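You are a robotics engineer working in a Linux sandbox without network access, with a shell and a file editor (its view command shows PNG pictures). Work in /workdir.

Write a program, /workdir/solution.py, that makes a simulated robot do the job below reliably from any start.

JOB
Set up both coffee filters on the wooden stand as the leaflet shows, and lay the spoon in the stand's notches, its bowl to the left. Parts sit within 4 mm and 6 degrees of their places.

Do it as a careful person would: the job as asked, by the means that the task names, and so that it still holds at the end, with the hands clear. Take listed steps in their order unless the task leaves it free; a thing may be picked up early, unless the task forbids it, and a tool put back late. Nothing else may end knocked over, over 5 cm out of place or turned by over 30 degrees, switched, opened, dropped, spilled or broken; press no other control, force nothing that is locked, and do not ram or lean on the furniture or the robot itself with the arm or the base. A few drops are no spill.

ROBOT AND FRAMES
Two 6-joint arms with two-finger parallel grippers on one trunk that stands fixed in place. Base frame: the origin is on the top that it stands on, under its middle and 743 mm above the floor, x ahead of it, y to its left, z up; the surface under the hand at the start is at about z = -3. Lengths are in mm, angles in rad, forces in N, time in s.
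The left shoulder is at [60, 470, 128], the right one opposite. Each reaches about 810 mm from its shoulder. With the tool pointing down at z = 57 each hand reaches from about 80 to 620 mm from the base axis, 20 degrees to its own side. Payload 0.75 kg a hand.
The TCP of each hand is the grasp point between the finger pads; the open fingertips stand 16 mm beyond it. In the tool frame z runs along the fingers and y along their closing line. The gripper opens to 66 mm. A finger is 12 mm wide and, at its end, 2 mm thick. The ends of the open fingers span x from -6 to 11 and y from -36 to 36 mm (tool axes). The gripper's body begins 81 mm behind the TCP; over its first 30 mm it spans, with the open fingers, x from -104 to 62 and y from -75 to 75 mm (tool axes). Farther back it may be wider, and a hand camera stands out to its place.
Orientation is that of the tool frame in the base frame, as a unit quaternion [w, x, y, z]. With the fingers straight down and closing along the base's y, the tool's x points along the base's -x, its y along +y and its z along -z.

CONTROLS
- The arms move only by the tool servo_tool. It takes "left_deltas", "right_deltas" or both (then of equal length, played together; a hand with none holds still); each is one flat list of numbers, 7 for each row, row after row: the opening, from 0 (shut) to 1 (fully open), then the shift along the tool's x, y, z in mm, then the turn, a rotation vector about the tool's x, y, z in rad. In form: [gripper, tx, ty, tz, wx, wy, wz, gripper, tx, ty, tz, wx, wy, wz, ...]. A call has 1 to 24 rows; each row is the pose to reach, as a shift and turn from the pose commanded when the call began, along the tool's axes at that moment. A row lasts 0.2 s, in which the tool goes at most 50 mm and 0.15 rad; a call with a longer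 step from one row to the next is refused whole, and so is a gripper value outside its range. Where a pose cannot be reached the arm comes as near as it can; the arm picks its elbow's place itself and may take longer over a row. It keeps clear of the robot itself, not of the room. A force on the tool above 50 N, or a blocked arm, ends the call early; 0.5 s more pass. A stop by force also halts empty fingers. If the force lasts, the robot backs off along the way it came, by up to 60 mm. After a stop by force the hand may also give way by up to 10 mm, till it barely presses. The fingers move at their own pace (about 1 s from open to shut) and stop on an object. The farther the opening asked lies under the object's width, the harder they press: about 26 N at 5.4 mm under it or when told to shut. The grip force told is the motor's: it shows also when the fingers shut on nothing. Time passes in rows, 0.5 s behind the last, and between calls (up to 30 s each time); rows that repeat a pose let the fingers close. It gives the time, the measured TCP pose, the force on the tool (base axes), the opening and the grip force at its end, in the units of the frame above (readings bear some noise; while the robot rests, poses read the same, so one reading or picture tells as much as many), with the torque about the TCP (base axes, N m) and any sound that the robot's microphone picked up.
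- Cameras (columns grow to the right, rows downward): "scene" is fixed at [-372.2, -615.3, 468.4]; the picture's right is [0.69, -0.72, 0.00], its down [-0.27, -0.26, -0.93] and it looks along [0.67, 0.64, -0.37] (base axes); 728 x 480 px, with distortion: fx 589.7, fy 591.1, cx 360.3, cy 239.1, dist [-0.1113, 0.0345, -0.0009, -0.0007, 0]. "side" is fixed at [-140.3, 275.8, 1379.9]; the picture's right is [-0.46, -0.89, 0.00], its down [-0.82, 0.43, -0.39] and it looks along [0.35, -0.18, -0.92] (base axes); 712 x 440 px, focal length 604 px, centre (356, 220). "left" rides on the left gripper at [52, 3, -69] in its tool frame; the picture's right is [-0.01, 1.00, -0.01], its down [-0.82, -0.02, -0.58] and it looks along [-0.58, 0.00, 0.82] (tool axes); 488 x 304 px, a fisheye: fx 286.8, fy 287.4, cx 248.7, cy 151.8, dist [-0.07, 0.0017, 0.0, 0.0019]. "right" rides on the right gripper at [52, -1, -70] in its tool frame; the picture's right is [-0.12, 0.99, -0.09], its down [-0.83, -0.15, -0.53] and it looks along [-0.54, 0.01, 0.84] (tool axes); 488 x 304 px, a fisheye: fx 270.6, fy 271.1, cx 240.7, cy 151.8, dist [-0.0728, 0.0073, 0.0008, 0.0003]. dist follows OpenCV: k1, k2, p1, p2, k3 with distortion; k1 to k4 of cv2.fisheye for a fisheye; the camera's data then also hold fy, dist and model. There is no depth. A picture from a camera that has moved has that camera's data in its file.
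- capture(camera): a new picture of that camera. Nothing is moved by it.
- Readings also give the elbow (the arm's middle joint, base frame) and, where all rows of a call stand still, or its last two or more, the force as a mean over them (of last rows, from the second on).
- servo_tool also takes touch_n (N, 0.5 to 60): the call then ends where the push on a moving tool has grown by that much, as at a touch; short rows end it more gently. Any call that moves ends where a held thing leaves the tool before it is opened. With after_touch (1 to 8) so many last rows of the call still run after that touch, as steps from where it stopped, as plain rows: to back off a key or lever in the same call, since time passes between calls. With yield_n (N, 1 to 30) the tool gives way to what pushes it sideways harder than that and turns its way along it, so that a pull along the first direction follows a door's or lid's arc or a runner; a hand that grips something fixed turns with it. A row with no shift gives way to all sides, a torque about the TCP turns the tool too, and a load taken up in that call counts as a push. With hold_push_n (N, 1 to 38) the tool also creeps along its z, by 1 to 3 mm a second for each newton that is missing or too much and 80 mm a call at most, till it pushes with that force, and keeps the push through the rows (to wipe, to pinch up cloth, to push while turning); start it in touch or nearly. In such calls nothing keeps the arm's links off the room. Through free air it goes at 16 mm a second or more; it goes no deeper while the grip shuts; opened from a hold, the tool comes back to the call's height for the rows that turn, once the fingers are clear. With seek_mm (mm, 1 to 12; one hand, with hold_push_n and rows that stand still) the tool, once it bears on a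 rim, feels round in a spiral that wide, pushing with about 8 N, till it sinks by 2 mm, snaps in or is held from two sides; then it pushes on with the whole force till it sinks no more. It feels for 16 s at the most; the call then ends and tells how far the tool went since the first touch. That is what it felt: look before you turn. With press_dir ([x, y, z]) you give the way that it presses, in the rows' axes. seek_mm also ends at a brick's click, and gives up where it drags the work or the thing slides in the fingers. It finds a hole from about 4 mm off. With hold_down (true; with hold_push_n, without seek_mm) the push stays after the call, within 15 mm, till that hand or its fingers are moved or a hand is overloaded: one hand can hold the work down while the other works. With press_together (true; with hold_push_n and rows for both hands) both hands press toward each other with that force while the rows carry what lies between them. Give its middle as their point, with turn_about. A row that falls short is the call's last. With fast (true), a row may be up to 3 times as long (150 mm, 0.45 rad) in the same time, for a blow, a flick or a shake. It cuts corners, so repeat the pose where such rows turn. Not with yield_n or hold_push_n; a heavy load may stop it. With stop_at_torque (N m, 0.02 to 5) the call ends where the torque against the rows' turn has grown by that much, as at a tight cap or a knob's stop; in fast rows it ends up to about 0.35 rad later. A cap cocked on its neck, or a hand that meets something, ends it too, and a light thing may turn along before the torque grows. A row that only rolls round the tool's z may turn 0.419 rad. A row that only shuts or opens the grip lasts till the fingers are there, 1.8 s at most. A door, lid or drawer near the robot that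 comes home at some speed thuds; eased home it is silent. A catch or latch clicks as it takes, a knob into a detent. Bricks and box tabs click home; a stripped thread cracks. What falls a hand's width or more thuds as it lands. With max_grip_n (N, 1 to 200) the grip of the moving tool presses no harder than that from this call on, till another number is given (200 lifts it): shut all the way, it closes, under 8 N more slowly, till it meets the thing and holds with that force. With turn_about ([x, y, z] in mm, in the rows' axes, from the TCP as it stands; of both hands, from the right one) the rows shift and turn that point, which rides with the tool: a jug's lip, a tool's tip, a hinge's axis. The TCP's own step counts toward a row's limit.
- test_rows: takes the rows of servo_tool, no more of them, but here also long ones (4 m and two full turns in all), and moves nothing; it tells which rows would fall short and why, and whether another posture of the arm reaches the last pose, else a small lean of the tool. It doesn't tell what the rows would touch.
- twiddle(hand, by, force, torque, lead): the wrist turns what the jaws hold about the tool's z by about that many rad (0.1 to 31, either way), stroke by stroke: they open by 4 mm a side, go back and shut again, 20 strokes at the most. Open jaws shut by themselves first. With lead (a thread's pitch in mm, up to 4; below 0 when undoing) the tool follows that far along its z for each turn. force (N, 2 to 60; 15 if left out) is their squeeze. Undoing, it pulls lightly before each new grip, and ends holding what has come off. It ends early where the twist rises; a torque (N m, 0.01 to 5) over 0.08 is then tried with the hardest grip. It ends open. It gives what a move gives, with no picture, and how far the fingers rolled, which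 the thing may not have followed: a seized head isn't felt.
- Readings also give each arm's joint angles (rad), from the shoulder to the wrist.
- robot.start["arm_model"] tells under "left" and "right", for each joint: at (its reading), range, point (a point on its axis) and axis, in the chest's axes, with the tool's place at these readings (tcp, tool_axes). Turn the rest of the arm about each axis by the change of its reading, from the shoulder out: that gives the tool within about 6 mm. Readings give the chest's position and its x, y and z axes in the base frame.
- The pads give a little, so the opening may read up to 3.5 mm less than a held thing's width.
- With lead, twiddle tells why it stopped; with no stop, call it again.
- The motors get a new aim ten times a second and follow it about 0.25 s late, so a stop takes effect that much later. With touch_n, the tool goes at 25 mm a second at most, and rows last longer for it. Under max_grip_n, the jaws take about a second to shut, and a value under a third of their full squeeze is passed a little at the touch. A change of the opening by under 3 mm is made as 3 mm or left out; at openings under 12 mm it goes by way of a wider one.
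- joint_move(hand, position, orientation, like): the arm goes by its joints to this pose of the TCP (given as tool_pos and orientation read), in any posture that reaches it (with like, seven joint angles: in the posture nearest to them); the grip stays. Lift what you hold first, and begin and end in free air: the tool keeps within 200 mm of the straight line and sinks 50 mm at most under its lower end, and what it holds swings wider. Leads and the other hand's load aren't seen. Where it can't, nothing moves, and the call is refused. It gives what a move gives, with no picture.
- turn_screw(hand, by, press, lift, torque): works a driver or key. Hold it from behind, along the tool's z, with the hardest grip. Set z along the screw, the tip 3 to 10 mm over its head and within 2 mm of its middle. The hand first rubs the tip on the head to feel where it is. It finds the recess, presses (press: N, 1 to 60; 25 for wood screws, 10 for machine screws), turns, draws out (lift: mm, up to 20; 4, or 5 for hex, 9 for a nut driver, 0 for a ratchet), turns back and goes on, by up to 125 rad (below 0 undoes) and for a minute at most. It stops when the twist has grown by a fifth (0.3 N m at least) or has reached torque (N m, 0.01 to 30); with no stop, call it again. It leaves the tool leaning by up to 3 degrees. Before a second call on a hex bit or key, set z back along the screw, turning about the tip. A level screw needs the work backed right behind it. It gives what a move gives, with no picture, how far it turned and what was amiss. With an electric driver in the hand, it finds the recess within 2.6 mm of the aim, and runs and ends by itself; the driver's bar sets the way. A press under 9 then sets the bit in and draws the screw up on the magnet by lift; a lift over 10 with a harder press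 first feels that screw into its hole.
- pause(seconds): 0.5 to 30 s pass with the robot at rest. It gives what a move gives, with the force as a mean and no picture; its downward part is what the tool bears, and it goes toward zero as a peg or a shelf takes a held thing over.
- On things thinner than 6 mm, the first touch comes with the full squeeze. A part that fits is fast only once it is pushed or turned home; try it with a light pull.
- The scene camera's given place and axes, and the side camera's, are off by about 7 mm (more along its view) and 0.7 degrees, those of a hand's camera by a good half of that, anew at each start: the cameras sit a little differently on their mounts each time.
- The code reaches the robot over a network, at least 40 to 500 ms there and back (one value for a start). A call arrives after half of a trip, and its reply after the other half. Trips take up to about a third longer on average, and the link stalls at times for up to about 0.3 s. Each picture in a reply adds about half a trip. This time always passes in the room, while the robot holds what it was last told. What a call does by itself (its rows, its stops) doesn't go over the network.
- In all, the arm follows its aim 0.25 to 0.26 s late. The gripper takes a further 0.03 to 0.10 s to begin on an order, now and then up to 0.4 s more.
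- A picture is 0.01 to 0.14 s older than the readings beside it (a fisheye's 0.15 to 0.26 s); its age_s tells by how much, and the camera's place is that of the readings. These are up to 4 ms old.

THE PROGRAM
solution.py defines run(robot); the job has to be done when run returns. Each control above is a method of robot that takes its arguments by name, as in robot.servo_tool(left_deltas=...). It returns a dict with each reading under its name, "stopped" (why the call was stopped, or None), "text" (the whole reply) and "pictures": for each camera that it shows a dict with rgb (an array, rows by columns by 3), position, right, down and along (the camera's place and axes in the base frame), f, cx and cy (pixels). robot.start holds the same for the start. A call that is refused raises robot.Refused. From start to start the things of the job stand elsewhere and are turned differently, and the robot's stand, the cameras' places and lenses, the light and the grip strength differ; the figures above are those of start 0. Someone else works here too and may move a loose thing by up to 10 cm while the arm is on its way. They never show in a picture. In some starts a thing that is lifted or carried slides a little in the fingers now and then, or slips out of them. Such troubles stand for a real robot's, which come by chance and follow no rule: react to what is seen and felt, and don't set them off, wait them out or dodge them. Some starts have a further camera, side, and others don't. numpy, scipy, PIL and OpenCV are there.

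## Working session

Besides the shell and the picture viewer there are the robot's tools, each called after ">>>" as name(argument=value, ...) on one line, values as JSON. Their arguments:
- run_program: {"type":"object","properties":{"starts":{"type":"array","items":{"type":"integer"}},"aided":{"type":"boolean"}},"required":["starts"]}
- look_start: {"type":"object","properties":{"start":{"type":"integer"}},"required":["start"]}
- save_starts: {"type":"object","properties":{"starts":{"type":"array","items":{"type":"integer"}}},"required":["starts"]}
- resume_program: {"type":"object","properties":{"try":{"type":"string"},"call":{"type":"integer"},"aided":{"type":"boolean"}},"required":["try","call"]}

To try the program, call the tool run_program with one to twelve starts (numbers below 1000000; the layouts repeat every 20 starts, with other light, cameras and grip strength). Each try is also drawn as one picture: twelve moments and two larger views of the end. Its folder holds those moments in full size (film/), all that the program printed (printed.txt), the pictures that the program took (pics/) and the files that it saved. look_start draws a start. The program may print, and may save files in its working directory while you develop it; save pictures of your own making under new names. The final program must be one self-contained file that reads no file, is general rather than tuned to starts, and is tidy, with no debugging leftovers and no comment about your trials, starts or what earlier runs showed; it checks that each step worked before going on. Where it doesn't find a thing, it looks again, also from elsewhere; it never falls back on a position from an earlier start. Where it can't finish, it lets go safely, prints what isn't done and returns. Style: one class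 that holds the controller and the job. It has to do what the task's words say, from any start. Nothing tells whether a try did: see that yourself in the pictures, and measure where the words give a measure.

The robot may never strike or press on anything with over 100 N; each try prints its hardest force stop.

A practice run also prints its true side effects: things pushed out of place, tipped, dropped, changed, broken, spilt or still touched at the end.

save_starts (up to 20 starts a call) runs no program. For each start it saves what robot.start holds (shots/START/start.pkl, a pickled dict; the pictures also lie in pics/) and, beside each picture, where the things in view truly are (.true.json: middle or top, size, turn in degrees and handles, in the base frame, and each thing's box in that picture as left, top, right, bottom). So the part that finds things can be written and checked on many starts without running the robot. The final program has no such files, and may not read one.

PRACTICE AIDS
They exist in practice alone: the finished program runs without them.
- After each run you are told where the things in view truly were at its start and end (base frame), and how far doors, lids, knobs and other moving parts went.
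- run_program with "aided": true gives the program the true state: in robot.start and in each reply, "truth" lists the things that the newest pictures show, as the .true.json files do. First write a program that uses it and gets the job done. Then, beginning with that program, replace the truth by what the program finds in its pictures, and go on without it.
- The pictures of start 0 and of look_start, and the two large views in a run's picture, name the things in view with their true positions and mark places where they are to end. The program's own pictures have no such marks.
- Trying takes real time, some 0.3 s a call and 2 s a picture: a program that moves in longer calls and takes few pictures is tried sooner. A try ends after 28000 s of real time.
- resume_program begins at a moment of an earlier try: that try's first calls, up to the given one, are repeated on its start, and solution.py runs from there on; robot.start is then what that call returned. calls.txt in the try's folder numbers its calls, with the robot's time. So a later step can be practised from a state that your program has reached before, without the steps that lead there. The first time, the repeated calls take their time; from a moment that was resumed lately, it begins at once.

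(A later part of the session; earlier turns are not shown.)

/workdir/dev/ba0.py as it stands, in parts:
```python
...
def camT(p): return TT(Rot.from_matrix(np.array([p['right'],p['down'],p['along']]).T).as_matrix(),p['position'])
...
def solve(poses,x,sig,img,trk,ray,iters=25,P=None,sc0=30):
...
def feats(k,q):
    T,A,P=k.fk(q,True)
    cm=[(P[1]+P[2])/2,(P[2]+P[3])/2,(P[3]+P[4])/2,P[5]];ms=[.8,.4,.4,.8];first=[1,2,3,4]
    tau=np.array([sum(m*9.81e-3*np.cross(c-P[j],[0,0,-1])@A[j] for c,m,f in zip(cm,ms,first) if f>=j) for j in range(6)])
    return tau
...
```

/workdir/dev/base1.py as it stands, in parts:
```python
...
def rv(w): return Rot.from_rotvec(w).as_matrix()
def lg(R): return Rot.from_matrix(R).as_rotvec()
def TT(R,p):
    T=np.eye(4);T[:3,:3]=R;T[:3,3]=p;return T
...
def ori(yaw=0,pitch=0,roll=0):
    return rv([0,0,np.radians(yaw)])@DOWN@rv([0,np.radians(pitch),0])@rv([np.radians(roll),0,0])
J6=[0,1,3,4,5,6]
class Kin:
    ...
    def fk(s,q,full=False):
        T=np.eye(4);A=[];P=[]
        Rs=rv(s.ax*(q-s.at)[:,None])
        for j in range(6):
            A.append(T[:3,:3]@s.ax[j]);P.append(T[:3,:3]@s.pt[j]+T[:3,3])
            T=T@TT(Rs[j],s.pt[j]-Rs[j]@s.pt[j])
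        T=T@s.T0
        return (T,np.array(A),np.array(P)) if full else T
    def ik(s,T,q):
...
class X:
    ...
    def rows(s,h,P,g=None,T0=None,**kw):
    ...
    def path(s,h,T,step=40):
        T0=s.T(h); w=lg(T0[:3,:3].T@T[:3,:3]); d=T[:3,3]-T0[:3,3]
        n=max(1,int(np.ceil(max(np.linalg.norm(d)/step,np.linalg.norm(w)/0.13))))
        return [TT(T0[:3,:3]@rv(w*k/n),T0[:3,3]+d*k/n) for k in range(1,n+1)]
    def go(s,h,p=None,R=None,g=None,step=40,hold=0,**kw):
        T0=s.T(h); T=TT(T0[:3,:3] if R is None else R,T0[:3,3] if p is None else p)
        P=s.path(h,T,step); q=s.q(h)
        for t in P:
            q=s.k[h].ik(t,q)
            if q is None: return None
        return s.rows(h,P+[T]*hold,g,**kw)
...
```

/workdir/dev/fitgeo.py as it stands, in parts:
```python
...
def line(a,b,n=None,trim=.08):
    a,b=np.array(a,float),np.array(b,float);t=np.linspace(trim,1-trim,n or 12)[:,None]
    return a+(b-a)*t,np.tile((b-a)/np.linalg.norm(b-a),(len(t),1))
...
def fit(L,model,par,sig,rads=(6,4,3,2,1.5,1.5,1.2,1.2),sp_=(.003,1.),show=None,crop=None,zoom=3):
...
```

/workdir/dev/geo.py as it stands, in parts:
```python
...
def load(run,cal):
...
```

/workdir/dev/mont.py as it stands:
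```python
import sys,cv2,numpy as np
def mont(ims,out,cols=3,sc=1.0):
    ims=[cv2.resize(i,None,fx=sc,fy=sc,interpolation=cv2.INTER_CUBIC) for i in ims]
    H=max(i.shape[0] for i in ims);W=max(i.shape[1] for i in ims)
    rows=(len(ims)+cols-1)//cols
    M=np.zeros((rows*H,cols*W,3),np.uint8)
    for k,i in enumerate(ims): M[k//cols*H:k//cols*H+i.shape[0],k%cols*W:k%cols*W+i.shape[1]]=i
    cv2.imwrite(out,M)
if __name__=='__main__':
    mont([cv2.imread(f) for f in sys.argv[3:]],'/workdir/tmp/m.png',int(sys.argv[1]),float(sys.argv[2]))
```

View /workdir/tmp/m.png

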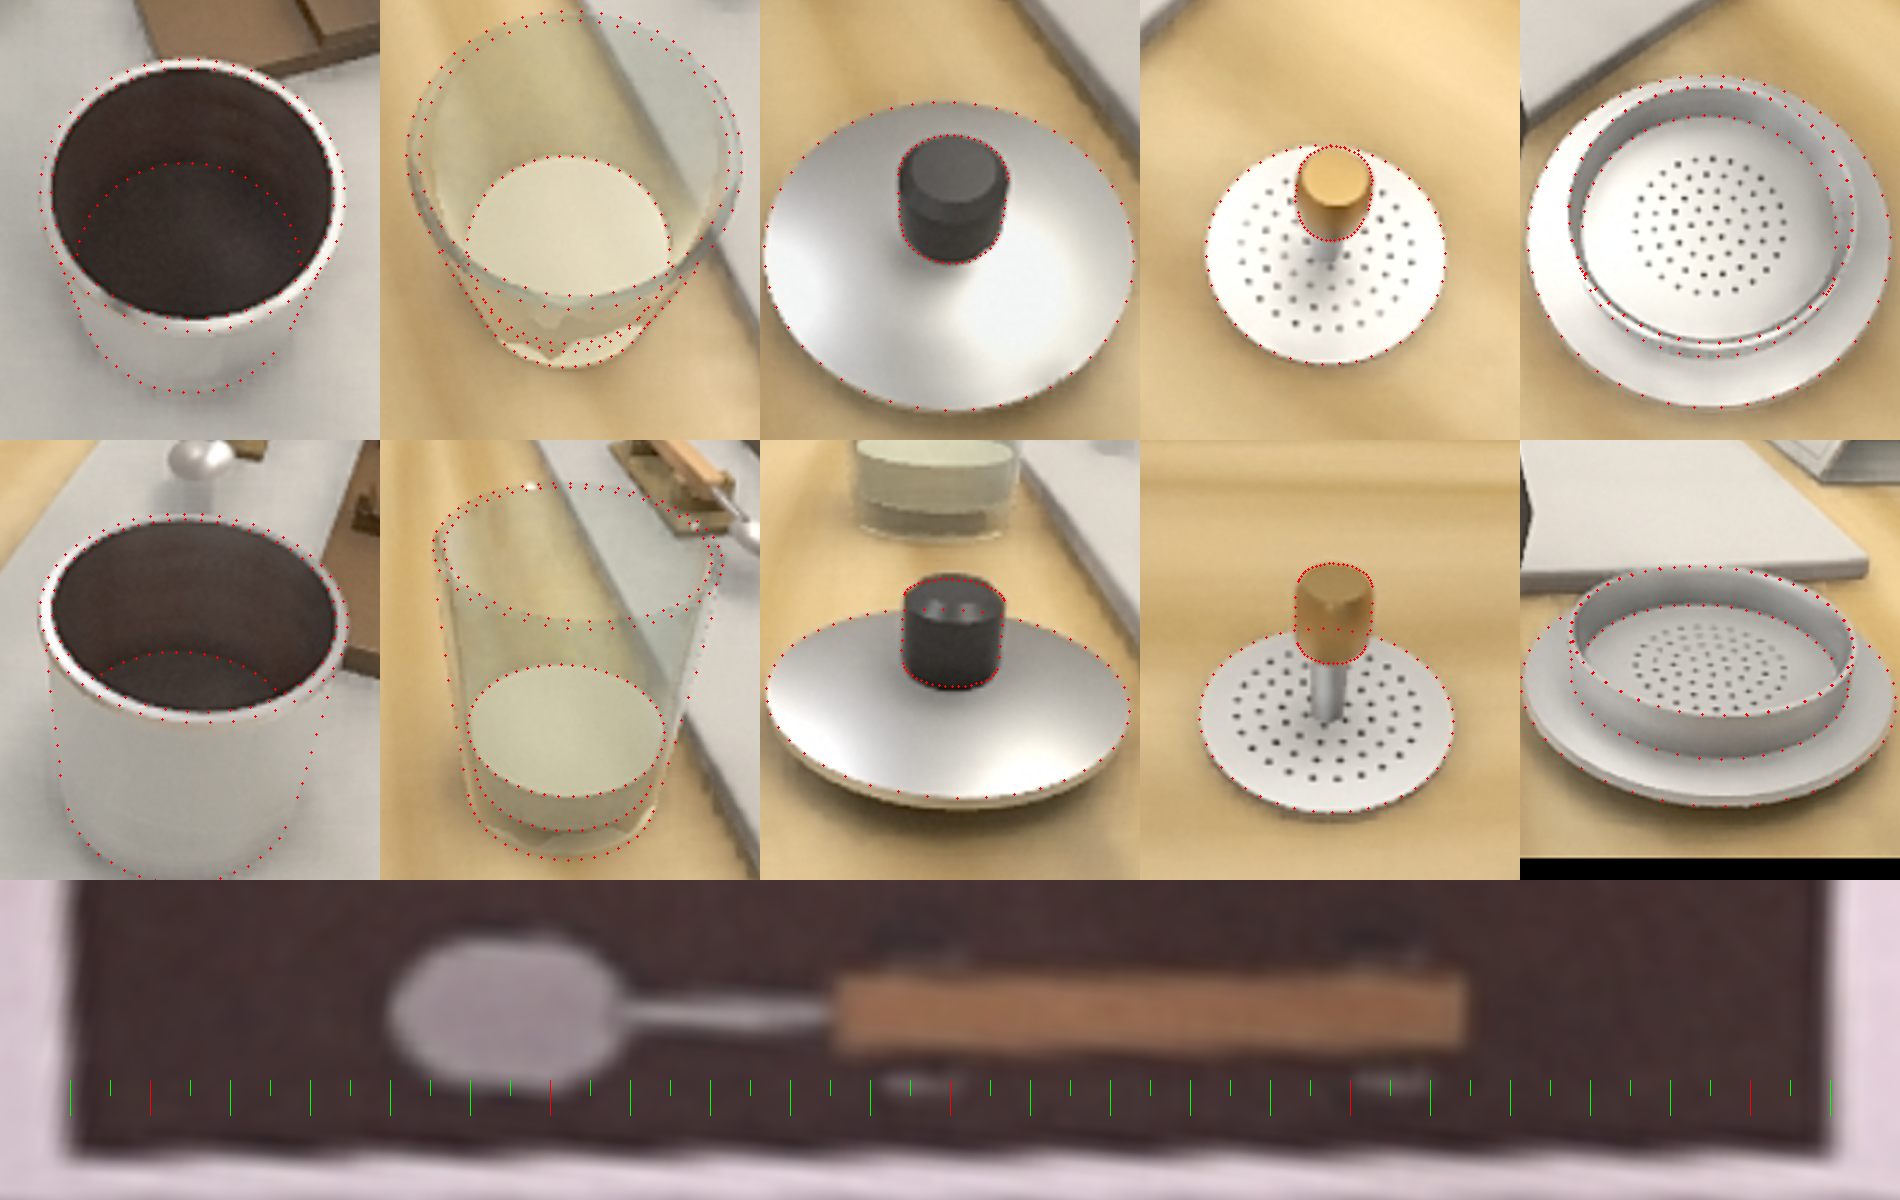

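```bash
cd /workdir
cat > dev/e4.py <<'E'
def run(robot):
    x=X(robot); rng=np.random.default_rng(1); h='right'; rec=[]
    x.go('left',[300,420,260],ori(-20))
    C=[x.T(h)]
    def seq(P,tag):
        x.rows(h,P,T0=C[0]);C[0]=P[-1];rec.append((tag,C[0],x.T(h),x.q(h),x.last[h+'_ft_force'],x.last['clock']))
    def to(T,tag,step=30):
        T0=C[0];w=lg(T0[:3,:3].T@T[:3,:3]); d=T[:3,3]-T0[:3,3]
        n=max(1,int(np.ceil(max(np.linalg.norm(d)/step,np.linalg.norm(w)/0.13))))
        seq([TT(T0[:3,:3]@rv(w*k/n),T0[:3,3]+d*k/n) for k in range(1,n+1)],tag)
    for B in (TT(ori(50,-15),[370,-50,130]),TT(ori(20,0),[280,-330,130])):
        to(B,'big')
        for k in range(3):
            x.last=robot.pause(seconds=1.5);rec.append(('pause',C[0],x.T(h),x.q(h),x.last[h+'_ft_force'],x.last['clock']))
        q0=x.k[h].ik(B,x.q(h))
        for v in [3,0,-1,-2,-3,-2.5,-2,-1.5,-1,-.5,0,.25,.5,.75,1,1.25,1.5,1,.5,0,-.5,-1]:
            to(x.k[h].fk(q0+np.radians(v)*np.array([1,1,-1,1,1,1])*.5),'j%g'%v)
        to(B,'back')
        for k in range(8): to(TT(B[:3,:3],B[:3,3]-[0,0,3*k+3]),'down')
        for k in range(8): to(TT(B[:3,:3],B[:3,3]-[0,0,21-3*k]),'up')
    pickle.dump((robot.start,rec),open('rec.pkl','wb'))
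E
cat dev/base1.py dev/e4.py > solution.py
cat > dev/a4.py <<'E'
import sys; sys.path.insert(0,'dev')
from base1 import *
np.set_printoptions(precision=2,suppress=True,linewidth=200,formatter={'float':lambda v:'%.2f'%v})
st,rec=pickle.load(open(f'runs/{sys.argv[1]}/rec.pkl','rb'));k=Kin(st,'right')
for tag,C,T,q,F,t in rec[:int(sys.argv[2])]:
    qc=k.ik(C,q);qm=k.ik(T,q)
    print(tag,np.degrees(qm-qc),(T[:3,3]-C[:3,3]).round(1).tolist(),F)
E
```

```text
(no output)
```

>>> run_program(starts=[0])

```text
start 0: the program ran to its end; ended at 81 s after 87 calls; force stops 0; side effects: none; picture: runs/007_start0/film.png
truly, at the start (base frame, mm): wooden coffee stand middle [324.0, 5.0, 19.0], turned -93.0 degrees; coffee glass middle [145.0, 312.0, 37.0], turned -16.0 degrees; filter plate middle [380.0, 204.0, 16.0], turned 145.0 degrees; filter cup middle [311.0, 311.0, 34.0], turned 113.0 degrees; coffee press disc middle [442.0, 418.0, 13.0], turned -1.0 degrees; filter lid middle [226.0, 145.0, 19.0], turned -26.0 degrees; coffee glass middle [523.0, -280.0, 32.0], turned -49.0 degrees; filter plate middle [195.0, -356.0, 8.0], turned -16.0 degrees; filter cup middle [222.0, -236.0, 34.0], turned -4.0 degrees; coffee press disc middle [128.0, -249.0, 20.0], turned 174.0 degrees; filter lid middle [104.0, -159.0, 9.0], turned -45.0 degrees; coffee spoon middle [208.0, 7.0, 24.0], turned -94.0 degrees; white board middle [286.0, 7.0, 2.0], turned -93.0 degrees; spoon rest middle [206.0, -20.0, 16.0], turned -94.0 degrees; coffee set leaflet middle [545.0, 9.0, 130.0], turned -95.0 degrees
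truly, at the end (base frame, mm): wooden coffee stand middle [324.0, 5.0, 19.0], turned -93.0 degrees; coffee glass middle [145.0, 312.0, 37.0], turned -16.0 degrees; filter plate middle [380.0, 204.0, 16.0], turned 145.0 degrees; filter cup middle [311.0, 311.0, 34.0], turned 113.0 degrees; coffee press disc middle [442.0, 418.0, 13.0], turned -1.0 degrees; filter lid middle [226.0, 145.0, 19.0], turned -26.0 degrees; coffee glass middle [523.0, -280.0, 32.0], turned -49.0 degrees; filter plate middle [195.0, -356.0, 8.0], turned -16.0 degrees; filter cup middle [222.0, -236.0, 34.0], turned -4.0 degrees; coffee press disc middle [128.0, -249.0, 20.0], turned 174.0 degrees; filter lid middle [104.0, -159.0, 9.0], turned -45.0 degrees; coffee spoon middle [208.0, 7.0, 24.0], turned -94.0 degrees; spoon rest middle [206.0, -20.0, 16.0], turned -94.0 degrees; white board middle [286.0, 7.0, 2.0], turned -93.0 degrees; coffee set leaflet middle [545.0, 9.0, 130.0], turned -95.0 degrees
```

```bash
cd /workdir; python3 dev/a4.py 007_start0 70
```

```text
big [-0.19 -0.08 -0.35 -0.19 1.10 0.28] [0.6, -3.2, 1.9] [-8.2, -10.3, -0.8]
pause [-0.22 0.05 -0.50 -0.11 0.95 0.08] [1.3, -2.3, 1.7] [-7.5, -13.0, -1.1]
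pause [-0.21 0.07 -0.52 -0.12 0.96 0.08] [1.3, -2.2, 1.7] [-8.0, -10.9, -1.5]
pause [-0.21 0.07 -0.52 -0.12 0.96 0.08] [1.3, -2.2, 1.7] [-8.7, -11.3, -2.1]
j3 [-0.03 -0.23 -0.10 -0.50 0.25 -0.02] [1.3, -1.4, 2.5] [-8.0, -12.0, -3.1]
j0 [0.10 1.18 -0.83 -0.14 0.53 0.46] [0.7, 1.7, -6.2] [8.5, 10.9, 2.4]
j-1 [0.00 1.66 -0.87 0.23 0.48 0.01] [0.7, 2.2, -10.3] [10.4, 15.5, 0.7]
j-2 [0.12 1.60 -0.80 -0.01 0.47 0.22] [0.4, 2.2, -10.2] [11.0, 15.0, 1.0]
j-3 [0.11 1.62 -0.91 0.15 0.75 0.43] [-0.2, 2.1, -9.9] [11.0, 15.2, 1.0]
j-2.5 [0.00 1.17 -0.39 -0.33 0.28 0.15] [1.3, 0.0, -8.5] [8.8, 11.0, 1.1]
j-2 [0.01 0.96 -0.16 -0.49 0.07 0.12] [1.5, -0.4, -7.8] [10.0, 12.4, 1.5]
j-1.5 [-0.09 0.78 0.00 -0.20 0.07 -0.16] [1.0, -1.1, -7.1] [0.9, 0.2, -3.7]
j-1 [0.06 0.53 0.27 -0.56 0.08 0.02] [0.1, -1.8, -6.4] [-3.9, -5.5, -4.9]
j-0.5 [-0.18 0.22 0.28 -0.04 -0.00 -0.32] [0.7, -2.1, -3.7] [-5.0, -6.8, -4.9]
j0 [-0.13 0.04 -0.08 -0.13 0.45 -0.33] [0.6, -1.9, -0.2] [-7.5, -10.0, -2.8]
j0.25 [-0.18 -0.13 0.08 -0.28 0.34 -0.38] [1.2, -2.7, 0.5] [-7.1, -9.5, -2.4]
j0.5 [-0.04 -0.23 0.13 -0.31 0.31 -0.27] [0.1, -2.1, 1.1] [-8.3, -12.0, -2.3]
j0.75 [-0.08 -0.31 0.16 -0.45 0.23 -0.31] [0.9, -2.5, 1.7] [-5.4, -8.6, -0.7]
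j1 [-0.05 -0.41 0.36 -0.47 0.05 -0.15] [0.6, -2.6, 1.5] [-3.6, -5.9, 1.0]
j1.25 [-0.04 -0.28 0.41 -0.46 -0.20 -0.18] [0.8, -2.0, 0.3] [-8.7, -12.5, -2.8]
j1.5 [0.07 -0.31 0.44 -0.65 -0.21 0.37] [0.4, -1.8, 0.4] [-8.3, -11.5, -2.6]
j1 [0.20 -0.11 0.02 -0.36 0.26 0.48] [-1.1, -0.4, 0.7] [-9.5, -11.8, -2.8]
j0.5 [0.00 0.21 -0.35 -0.04 0.60 -0.16] [-0.2, -0.5, -0.3] [2.2, 3.2, 2.6]
j0 [0.01 0.42 -0.51 0.20 0.68 -0.04] [-0.6, 0.3, -1.4] [2.9, 3.6, 2.2]
j-0.5 [0.02 0.61 -0.24 0.08 0.03 0.21] [0.2, 1.0, -4.1] [6.5, 9.9, 2.2]
j-1 [0.09 0.85 -0.52 -0.32 0.29 0.23] [0.9, 1.0, -4.8] [7.1, 9.0, 2.6]
back [-0.36 0.39 -0.09 -0.05 -0.05 -0.43] [3.1, -1.6, -3.0] [-3.1, -2.9, -1.8]
down [-0.32 0.21 -0.37 -0.13 0.30 -0.26] [3.0, -1.5, 0.0] [2.4, 3.2, 3.4]
down [-0.29 0.15 -0.38 -0.12 0.37 -0.40] [2.7, -1.5, 0.6] [4.6, 5.8, 5.0]
down [-0.30 0.07 -0.39 -0.11 0.46 -0.40] [2.6, -1.7, 1.3] [4.4, 4.9, 4.0]
down [-0.30 -0.11 -0.51 -0.12 0.50 -0.41] [2.9, -1.4, 3.6] [3.2, 3.1, 5.4]
down [-0.30 -0.26 -0.32 -0.09 0.31 -0.30] [2.7, -1.4, 4.0] [2.8, 2.1, 5.1]
down [-0.30 -0.27 -0.65 -0.09 0.65 -0.31] [2.9, -1.1, 5.8] [0.1, 1.1, 4.6]
down [-0.28 -0.40 -0.33 -0.05 0.31 -0.30] [2.5, -1.1, 5.4] [1.4, 1.2, 5.6]
down [-0.26 -0.39 -0.38 -0.05 0.34 -0.28] [2.5, -0.9, 5.5] [1.3, 1.1, 5.4]
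up [-0.24 -0.24 -0.03 -0.06 -0.16 -0.24] [2.3, -0.8, 2.5] [-1.0, -2.9, 1.2]
up [-0.23 -0.14 0.38 -0.09 -0.26 -0.32] [1.4, -2.1, -0.8] [-3.1, -5.3, -1.3]
up [-0.23 0.03 0.61 -0.08 -0.13 -0.28] [0.5, -3.3, -3.8] [-5.5, -7.2, -4.6]
up [-0.22 0.15 0.47 -0.09 -0.12 -0.16] [0.8, -2.8, -4.1] [-4.2, -7.6, -4.6]
up [-0.23 0.25 0.41 -0.09 -0.16 -0.17] [1.1, -2.5, -4.6] [-3.0, -5.6, -4.7]
up [-0.23 0.37 0.33 -0.14 -0.04 -0.15] [1.2, -2.6, -5.3] [-4.1, -6.6, -4.8]
up [-0.23 0.54 0.42 -0.07 0.06 -0.13] [0.6, -3.1, -7.5] [-4.1, -3.5, -5.8]
up [-0.22 0.64 0.30 -0.14 -0.01 -0.10] [1.2, -2.5, -7.6] [-2.6, -4.7, -5.3]
big [0.01 0.75 -0.70 0.18 -0.24 -0.20] [3.5, 3.0, 0.0] [8.2, 4.8, -0.8]
pause [0.00 0.63 -0.63 0.23 -0.09 -0.23] [2.7, 2.6, 0.2] [9.2, 5.8, -1.3]
pause [0.00 0.63 -0.63 0.23 -0.09 -0.23] [2.7, 2.6, 0.2] [8.7, 5.6, -0.6]
pause [0.00 0.63 -0.63 0.23 -0.09 -0.23] [2.7, 2.6, 0.2] [9.1, 5.5, -0.1]
j3 [-0.29 -0.63 0.82 0.03 -0.70 -0.39] [-0.9, -2.1, -1.2] [-6.3, -4.4, -3.4]
j0 [-0.27 0.52 -0.18 0.64 -0.08 -0.53] [0.6, 1.4, -1.5] [8.2, 6.5, 0.4]
j-1 [-0.01 0.46 -0.18 0.41 0.01 -0.01] [0.1, 1.6, -1.2] [7.6, 6.2, 2.1]
j-2 [0.04 0.57 -0.18 0.30 -0.12 0.37] [0.6, 1.7, -1.7] [8.6, 5.2, 1.1]
j-3 [-0.10 0.67 -0.16 0.31 -0.31 -0.29] [1.4, 1.5, -2.3] [8.1, 6.4, 1.9]
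j-2.5 [-0.30 0.43 0.02 0.11 -0.39 -0.50] [1.5, -0.2, -2.0] [7.0, 3.7, -3.0]
j-2 [-0.18 0.14 0.29 -0.15 -0.61 -0.39] [1.2, -0.8, -2.0] [4.9, 2.4, -3.3]
j-1.5 [-0.23 -0.05 0.50 0.14 -0.21 -0.30] [-1.3, -1.5, -2.2] [-2.6, -1.6, -4.2]
j-1 [-0.06 -0.30 0.64 -0.12 -0.35 -0.24] [-1.5, -1.7, -1.8] [-2.9, -2.1, -4.2]
j-0.5 [-0.30 -0.52 0.63 0.30 -0.38 -0.35] [-1.6, -1.4, -0.8] [-6.0, -3.4, -4.0]
j0 [-0.33 -0.48 0.51 0.02 -0.29 -0.48] [-0.7, -2.1, -0.4] [-6.5, -5.2, -4.5]
j0.25 [-0.30 -0.60 0.53 -0.10 -0.32 -0.45] [-0.6, -2.4, 0.1] [-5.7, -4.4, -4.0]
j0.5 [-0.27 -0.39 0.32 0.14 -0.20 -0.55] [-0.4, -1.2, 0.2] [-6.7, -4.4, -4.2]
j0.75 [-0.49 -0.44 0.45 0.17 -0.35 -0.72] [-0.1, -2.0, -0.2] [-6.4, -3.5, -3.5]
j1 [-0.20 -0.52 0.58 -0.02 -0.37 -0.07] [-1.0, -1.8, -0.5] [-5.7, -4.8, -3.1]
j1.25 [-0.22 -0.58 0.60 -0.10 -0.36 -0.10] [-0.9, -2.1, -0.3] [-6.5, -4.1, -4.3]
j1.5 [-0.10 -0.70 0.74 -0.22 -0.51 0.02] [-1.2, -2.2, -0.5] [-6.1, -4.2, -2.5]
j1 [0.14 -0.40 0.46 0.03 -0.28 0.26] [-1.7, -0.2, -0.5] [-6.9, -3.6, -3.8]
j0.5 [-0.10 -0.11 0.10 0.28 0.05 0.13] [-0.8, 0.0, 0.0] [-2.1, -1.7, -0.4]
j0 [0.17 0.15 -0.14 0.26 0.26 0.50] [-1.0, 1.3, 0.0] [-0.9, 0.2, 0.9]
j-0.5 [-0.18 0.35 -0.31 0.48 0.12 -0.29] [0.6, 1.3, -0.1] [7.5, 6.5, 2.0]
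j-1 [-0.38 0.55 -0.33 0.72 0.19 -0.50] [0.6, 1.1, -0.9] [8.2, 6.5, 1.5]
back [-0.28 0.08 0.17 0.23 -0.34 -0.39] [0.5, -0.3, -1.2] [4.4, 2.8, -0.2]
```

```bash
cd /workdir; cat > dev/e4.py <<'E'
def run(robot):
    x=X(robot); rng=np.random.default_rng(1); h='right'; rec=[]
    x.go('left',[300,420,260],ori(-20))
    C=[x.T(h)]
    def seq(P,tag):
        x.rows(h,P,T0=C[0]);C[0]=P[-1];rec.append((tag,C[0],x.T(h),x.q(h),x.last[h+'_ft_force']+x.last[h+'_moment'],x.last['clock']))
    def to(T,tag,step=30):
        T0=C[0];w=lg(T0[:3,:3].T@T[:3,:3]); d=T[:3,3]-T0[:3,3]
        n=max(1,int(np.ceil(max(np.linalg.norm(d)/step,np.linalg.norm(w)/0.13))))
        seq([TT(T0[:3,:3]@rv(w*k/n),T0[:3,3]+d*k/n) for k in range(1,n+1)]+[T]*4,tag)
    B=TT(ori(50,-15),[370,-50,130])
    to(B,'big')
    q0=x.k[h].ik(B,x.q(h))
    for v in np.r_[np.arange(0,2.5,.08),np.arange(2.5,-1.5,-.08),np.arange(-1.5,1.5,.08)]:
        to(x.k[h].fk(q0+np.radians(v)*np.array([1,1,-1,1,1,1])),'j')
    to(B,'back')
    for v in np.r_[0:40:1.5]: to(TT(B[:3,:3],B[:3,3]-[0,0,v]),'down')
    pickle.dump((robot.start,rec),open('rec.pkl','wb'))
E
cat dev/base1.py dev/e4.py > solution.py
cat > dev/plot.py <<'E'
import numpy as np,cv2
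def plot(series,W=600,H=300,title=''):
    im=np.full((H,W,3),255,np.uint8);lo=min(np.min(s) for s in series);hi=max(np.max(s) for s in series)
    for s,c in zip(series,[(0,0,255),(255,0,0),(0,150,0),(0,0,0)]):
        p=np.c_[np.linspace(5,W-5,len(s)),H-10-(np.array(s)-lo)/(hi-lo+1e-9)*(H-30)].astype(np.int32);cv2.polylines(im,[p],False,c)
        for a in p: cv2.circle(im,tuple(map(int,a)),1,c,-1)
    cv2.putText(im,f'{title} {lo:.2f}..{hi:.2f}',(5,14),0,.5,(0,0,0));return im
E
cat > dev/a4.py <<'E'
import sys; sys.path.insert(0,'dev')
from base1 import *
from plot import *
from mont import mont
st,rec=pickle.load(open(f'runs/{sys.argv[1]}/rec.pkl','rb'));k=Kin(st,'right')
qc=np.degrees([k.ik(r[1],r[3]) for r in rec]);qm=np.degrees([k.ik(r[2],r[3]) for r in rec]);tau=[]
for r in rec:
    T,A,P=k.fk(r[3],True);tau.append(np.cross(A,T[:3,3]-P)@r[4][:3]/1000+A@r[4][3:])
tau=np.array(tau);ims=[]
for j in range(6):
    e=(qc-qm)[:,j];a=np.polyfit(tau[:,j],e,1);print(j,'deg/Nm',a,np.std(np.polyval(a,tau[:,j])-e))
    ims.append(plot([qc[:,j]-qc[0,j],qm[:,j]-qc[0,j],e,np.polyval(a,tau[:,j])],title=f'j{j+1}',H=380))
mont(ims,'tmp/m.png',3)
E
```

```text
(no output)
```

>>> run_program(starts=[0])

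```text
start 0: the program ran to its end; ended at 240 s after 150 calls; force stops 0; side effects: none; picture: runs/008_start0/film.png
truly, at the start (base frame, mm): wooden coffee stand middle [324.0, 5.0, 19.0], turned -93.0 degrees; coffee glass middle [145.0, 312.0, 37.0], turned -16.0 degrees; filter plate middle [380.0, 204.0, 16.0], turned 145.0 degrees; filter cup middle [311.0, 311.0, 34.0], turned 113.0 degrees; coffee press disc middle [442.0, 418.0, 13.0], turned -1.0 degrees; filter lid middle [226.0, 145.0, 19.0], turned -26.0 degrees; coffee glass middle [523.0, -280.0, 32.0], turned -49.0 degrees; filter plate middle [195.0, -356.0, 8.0], turned -16.0 degrees; filter cup middle [222.0, -236.0, 34.0], turned -4.0 degrees; coffee press disc middle [128.0, -249.0, 20.0], turned 174.0 degrees; filter lid middle [104.0, -159.0, 9.0], turned -45.0 degrees; coffee spoon middle [208.0, 7.0, 24.0], turned -94.0 degrees; white board middle [286.0, 7.0, 2.0], turned -93.0 degrees; spoon rest middle [206.0, -20.0, 16.0], turned -94.0 degrees; coffee set leaflet middle [545.0, 9.0, 130.0], turned -95.0 degrees
truly, at the end (base frame, mm): wooden coffee stand middle [324.0, 5.0, 19.0], turned -93.0 degrees; coffee glass middle [145.0, 312.0, 37.0], turned -16.0 degrees; filter plate middle [380.0, 204.0, 16.0], turned 145.0 degrees; filter cup middle [311.0, 311.0, 34.0], turned 113.0 degrees; coffee press disc middle [442.0, 418.0, 13.0], turned -1.0 degrees; filter lid middle [226.0, 145.0, 19.0], turned -26.0 degrees; coffee glass middle [523.0, -280.0, 32.0], turned -49.0 degrees; filter plate middle [195.0, -356.0, 8.0], turned -16.0 degrees; filter cup middle [222.0, -236.0, 34.0], turned -4.0 degrees; coffee press disc middle [128.0, -249.0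, 20.0], turned 174.0 degrees; filter lid middle [104.0, -159.0, 9.0], turned -45.0 degrees; coffee spoon middle [208.0, 7.0, 24.0], turned -94.0 degrees; white board middle [286.0, 7.0, 2.0], turned -93.0 degrees; coffee set leaflet middle [545.0, 9.0, 130.0], turned -95.0 degrees; spoon rest middle [206.0, -20.0, 16.0], turned -94.0 degrees
```

```bash
cd /workdir; python3 dev/a4.py 008_start0
```

```text
0 deg/Nm [-0.09764241 -0.01240255] 0.10216928328059371
1 deg/Nm [-0.10280888 -0.47913934] 0.6814603616189912
2 deg/Nm [-0.07783999  0.25200157] 0.2551094886631992
3 deg/Nm [-0.73411417  0.25599722] 0.1541630733833762
4 deg/Nm [ 0.0464936  -0.44112768] 0.26495397009388416
5 deg/Nm [-2.54728391 -0.07501014] 0.22033955632756452
```

View /workdir/tmp/m.png

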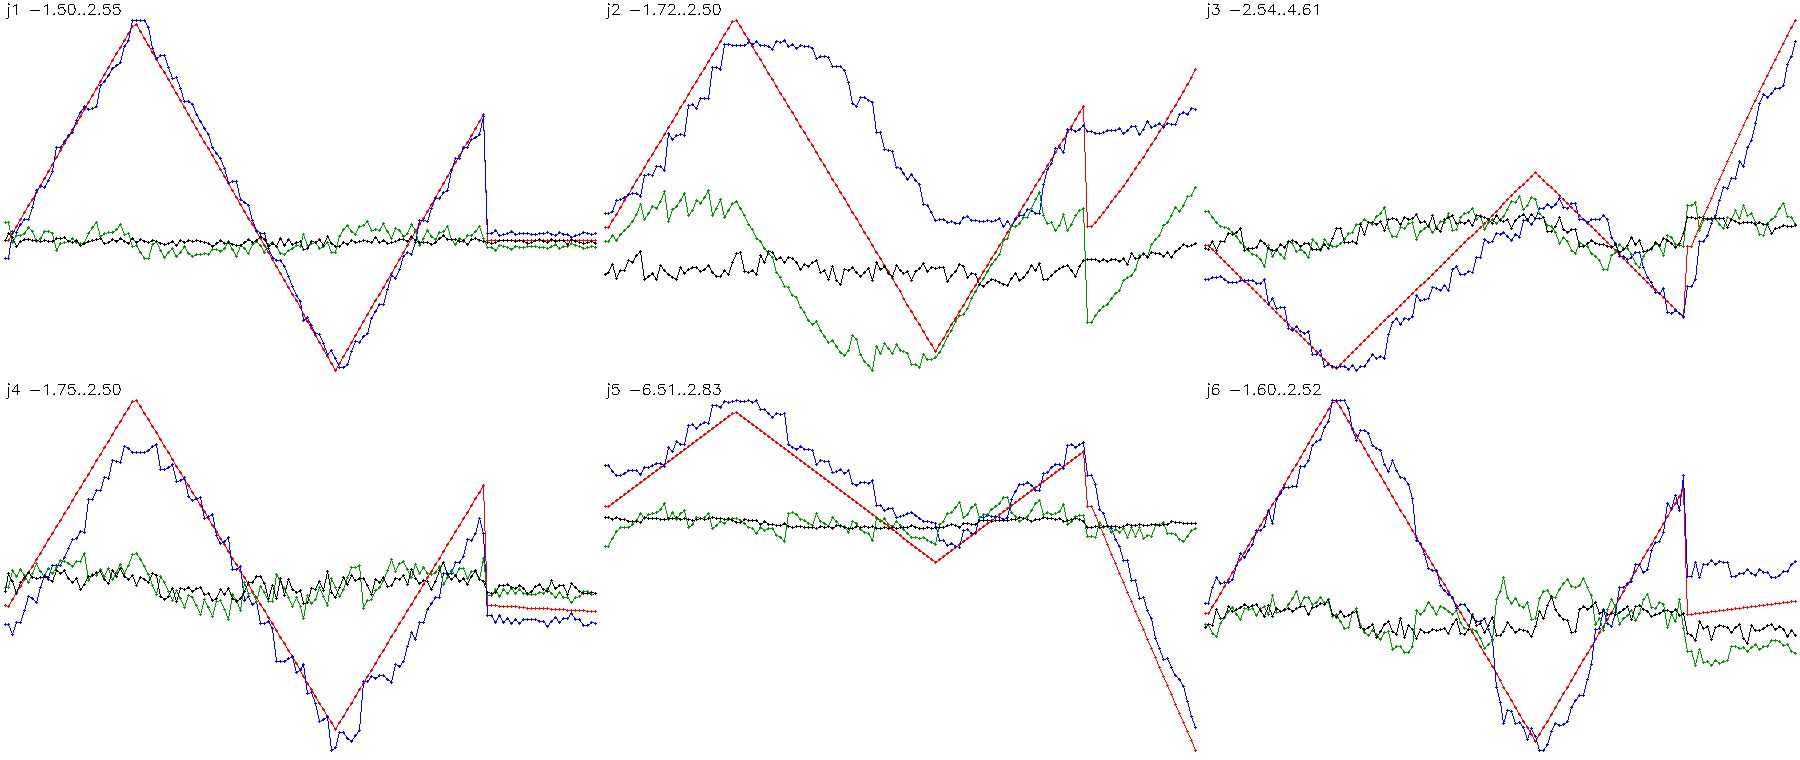

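```bash
cd /workdir
cat > dev/ev.py <<'E'
from ba0 import *
import itertools
probs=[]
for run in sys.argv[1:]:
    D=pickle.load(open(f'runs/{run}/log.pkl','rb'));L=[l for l in D['log'] if l['cam'] in('left','right')];B=pickle.load(open(f'runs/{run}/ba.pkl','rb'))
    K={h:Kin(D['start'],h) for h in('left','right')};Q=[np.array(l['read'][l['cam']+'_joint angles'])[J6] for l in L];n=len(L)
    ok=B['e']<1.2;ok&=np.bincount(B['trk'],ok)[B['trk']]>=2;u,trk=np.unique(B['trk'][ok],return_inverse=True)
    def poses(x):
        x=x.reshape(-1,6);return np.array([TT(rv(d[:3])@T[:3,:3],T[:3,3]+d[3:]) for T,d in zip(B['T'],x)]),np.eye(6*n).reshape(n,6,-1)
    x,P,e,C,S=solve(poses,np.zeros(6*n),np.tile([.02]*3+[8]*3,n),B['img'][ok],trk,B['ray'][ok],6,B['P'][u],.6)
    T=poses(x)[0];y=np.zeros((n,6));cols={}
    def add(g,key,i,v): cols.setdefault((g,key),np.zeros((n,6)))[i]=v
    for i,l in enumerate(L):
        h=l['cam'];a=B['x'][18*(h=='right'):][:6];F,A,Pt=K[h].fk(Q[i]+a,True);C0=F@np.linalg.inv(K[h].fk(Q[i]))@camT(l['pic']);c=C0[:3,3]
        J=np.c_[A,np.cross(A,c-Pt)];y[i]=np.r_[lg(T[i,:3,:3]@C0[:3,:3].T),T[i,:3,3]-c]+a@J;J=J*np.radians(1)
        tau=feats(K[h],Q[i]);dq=Q[i]-Q[i-1]
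        for j in range(6):
            add(f'off{j+1}',h,i,J[j]);add(f'grav{j+1}',h,i,J[j]*tau[j]);add(f'sgn{j+1}',h,i,J[j]*np.tanh(tau[j]/.05));add(f'dir{j+1}',h,i,J[j]*np.tanh(dq[j]*30));add(f'gain{j+1}',h,i,J[j]*(Q[i][j]-K[h].at[j]));add(f'noise{j+1}',i,i,J[j])
            for k in(1,2,3): add(f'harm{k}',(h,j,0),i,J[j]*np.sin(k*Q[i][j]));add(f'harm{k}',(h,j,1),i,J[j]*np.cos(k*Q[i][j]))
        for k in range(3):
            E=np.eye(3)[k];add('basep',(h,k),i,np.r_[0,0,0,E]);add('baser',(h,k),i,np.r_[E,np.cross(E,c-Pt[0])]*np.radians(1))
            add('camp',(h,k),i,np.r_[0,0,0,C0[:3,k]]);add('camr',(h,k),i,np.r_[C0[:3,k],0,0,0]*np.radians(1))
            add('noisep',(i,k),i,np.r_[0,0,0,E]);add('noiser',(i,k),i,np.r_[E,0,0,0]*np.radians(1))
        for j,k in((1,2),(2,4)): d=Pt[k]-Pt[j];add('len',(h,j),i,np.r_[0,0,0,d/np.linalg.norm(d)])
        for j in range(5):
            d=np.cross(A[j],A[j+1]) if j!=1 else Pt[2]-Pt[1];d/=np.linalg.norm(d);add('twist',(h,j),i,np.r_[d,np.cross(d,c-Pt[j+1])]*np.radians(1))
    G=np.array([v.ravel() for v in cols.values()]).T;probs.append((G.T@S@G,G.T@S@y.ravel(),list(cols)))
groups=sorted({k[0] for k in probs[0][2]});var={g:.3**2 if not g.startswith('off') else 4. for g in groups}
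for it in range(40):
    num={g:0 for g in groups};den={g:1e-9 for g in groups};X_=[]
    for H,b,keys in probs:
        v=np.array([var[k[0]] for k in keys]);C=np.linalg.inv(H+np.diag(1/v));x=C@b;X_.append(dict(zip(keys,x)))
        for k,xx,c,vv in zip(keys,x,np.diag(C),v): num[k[0]]+=xx*xx;den[k[0]]+=1-c/vv
    var={g:max(num[g]/den[g],1e-8) for g in groups}
print({g:round(float(np.sqrt(var[g])),3) for g in groups})
for g in groups:
    if var[g]>.02**2 and not g.startswith(('noise','harm','twist')): print(g,np.array([v for x in X_ for k,v in x.items() if k[0]==g]))
E
time python3 dev/ev.py 005_start0 005_start2 005_start5
```

```text
{'basep': 1.638, 'baser': 0.15, 'camp': 2.449, 'camr': 0.199, 'dir1': 0.0, 'dir2': 0.0, 'dir3': 0.004, 'dir4': 0.0, 'dir5': 0.0, 'dir6': 0.001, 'gain1': 0.0, 'gain2': 0.059, 'gain3': 0.072, 'gain4': 0.03, 'gain5': 0.003, 'gain6': 0.02, 'grav1': 0.0, 'grav2': 0.0, 'grav3': 0.005, 'grav4': 0.0, 'grav5': 0.087, 'grav6': 0.0, 'harm1': 0.001, 'harm2': 0.023, 'harm3': 0.016, 'len': 0.175, 'noise1': 0.012, 'noise2': 0.003, 'noise3': 0.001, 'noise4': 0.014, 'noise5': 0.001, 'noise6': 0.044, 'noisep': 0.199, 'noiser': 0.023, 'off1': 1.119, 'off2': 0.142, 'off3': 0.19, 'off4': 2.842, 'off5': 1.752, 'off6': 2.077, 'sgn1': 0.0, 'sgn2': 0.021, 'sgn3': 0.028, 'sgn4': 0.0, 'sgn5': 0.02, 'sgn6': 0.0, 'twist': 0.061}
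basep [-0.29  2.1   0.12  0.12 -2.22  0.1   0.28  0.44  0.85 -0.48 -0.36 -0.98 -0.16  1.4   0.25 -0.08 -1.88 -0.7 ]
baser [-0.05  0.03 -0.    0.08 -0.06 -0.02  0.01 -0.15 -0.02  0.12  0.17 -0.03 -0.04  0.18 -0.01  0.1  -0.17 -0.03]
camp [ 0.62 -2.94  0.5   1.58 -4.04 -1.17 -0.46 -2.06 -1.09 -2.08 -0.67  0.62 -0.5  -2.96  5.44  1.09  3.7  -3.58]
camr [ 0.11  0.3   0.21  0.03  0.06  0.06 -0.14 -0.2  -0.1   0.11 -0.21 -0.16 -0.02 -0.23 -0.17 -0.24  0.13  0.08]
gain2 [0.07 0.06 0.02 0.01 0.02 0.04]
gain3 [ 0.05 -0.14  0.03  0.01 -0.01 -0.01]
gain4 [ 0.01  0.03  0.    0.01 -0.01  0.  ]
grav5 [-0.11 -0.01 -0.1  -0.02  0.01 -0.04]
len [-0.02  0.12  0.03 -0.08 -0.09  0.17 -0.13  0.05 -0.03  0.    0.06  0.02]
off1 [-0.11  1.24 -0.94  1.62 -0.5   1.4 ]
off2 [-0.02  0.15  0.2  -0.09 -0.15 -0.06]
off3 [-0.13  0.23  0.11  0.08 -0.    0.31]
off4 [ 0.25 -4.65  1.83 -4.01 -0.45 -2.67]
off5 [ 1.81  2.18  1.46 -0.6   2.65 -0.9 ]
off6 [ 0.31 -0.27  1.1   4.18  0.29  2.59]
sgn2 [-0.  0.  0. -0. -0. -0.]
sgn3 [-0.    0.01  0.    0.   -0.    0.01]
real	0m6.058s
user	0m10.892s
sys	0m0.732s
```

```bash
cd /workdir
cat > dev/fing.py <<'E'
from fitgeo import *
L=[]
for run in ['005_start0','005_start2','005_start5']:
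    A=[l for l in load(run,run) if 'T' in l]
    for h in('left','right'):
        S=[l for l in A if l['cam']==h and l['read'][h+'_gripper_width']>65]
        M=np.mean([np.linalg.inv(l['tool'][h])@l['T'] for l in S],0)
        f=np.sqrt(np.mean([l['pic']['rgb'] for l in S],0).astype(np.float32)/255)
        L.append(dict(T=M,f=f,pic=S[0]['pic'],mask=np.ones(f.shape[:2],np.uint8)))
        print(sorted({l['read'][h+'_gripper_width'] for l in A if l['cam']==h}))
def fing(p,c):
    E=[]
    for s in(-1,1):
        A=[p['ax'],s*p['ay'],16];B=[p['bx'],s*p['by'],16]
        E+=[line(A,[p['cx'],s*p['cy'],-25],16,.06),line([p['ax'],s*p['by2'],16],B,6,.25),line(B,[p['dx'],s*p['dy'],-25],16,.06)]
    P=np.vstack([e[0] for e in E]);return P,np.vstack([e[1] for e in E]),np.ones(len(P),bool)
par=dict(x=0,y=0,z=0,s=1,ax=9,ay=34.5,bx=-1,by=33.5,by2=33.5,cx=19,cy=55,dx=-23,dy=38)
par,ims=fit(L,fing,par,dict(ax=1,ay=1,bx=1,by=1,by2=1,cx=1,cy=3,dx=1,dy=3),rads=(10,8,6,4,3,2,2,1.5,1.5),sp_=(.002,.6),show=[0,1,2,5],crop=(900,400),zoom=2.4)
mont(ims,'tmp/m.png',2)
E
python3 dev/fing.py
```

```text
[0.0, 33.0, 66.0]
[0.0, 33.0, 66.0]
[0.0, 32.9, 65.9]
[0.0, 32.9, 65.9]
[0.0, 33.1, 65.9]
[0.0, 33.1, 65.9]
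med 0.11 456 ax=7.78(0.4) ay=35.37(0.8) bx=-1.81(0.3) by=33.14(0.1) by2=33.18(0.1) cx=15.49(0.5) cy=54.60(1.4) dx=-20.16(0.8) dy=38.95(0.4)
```

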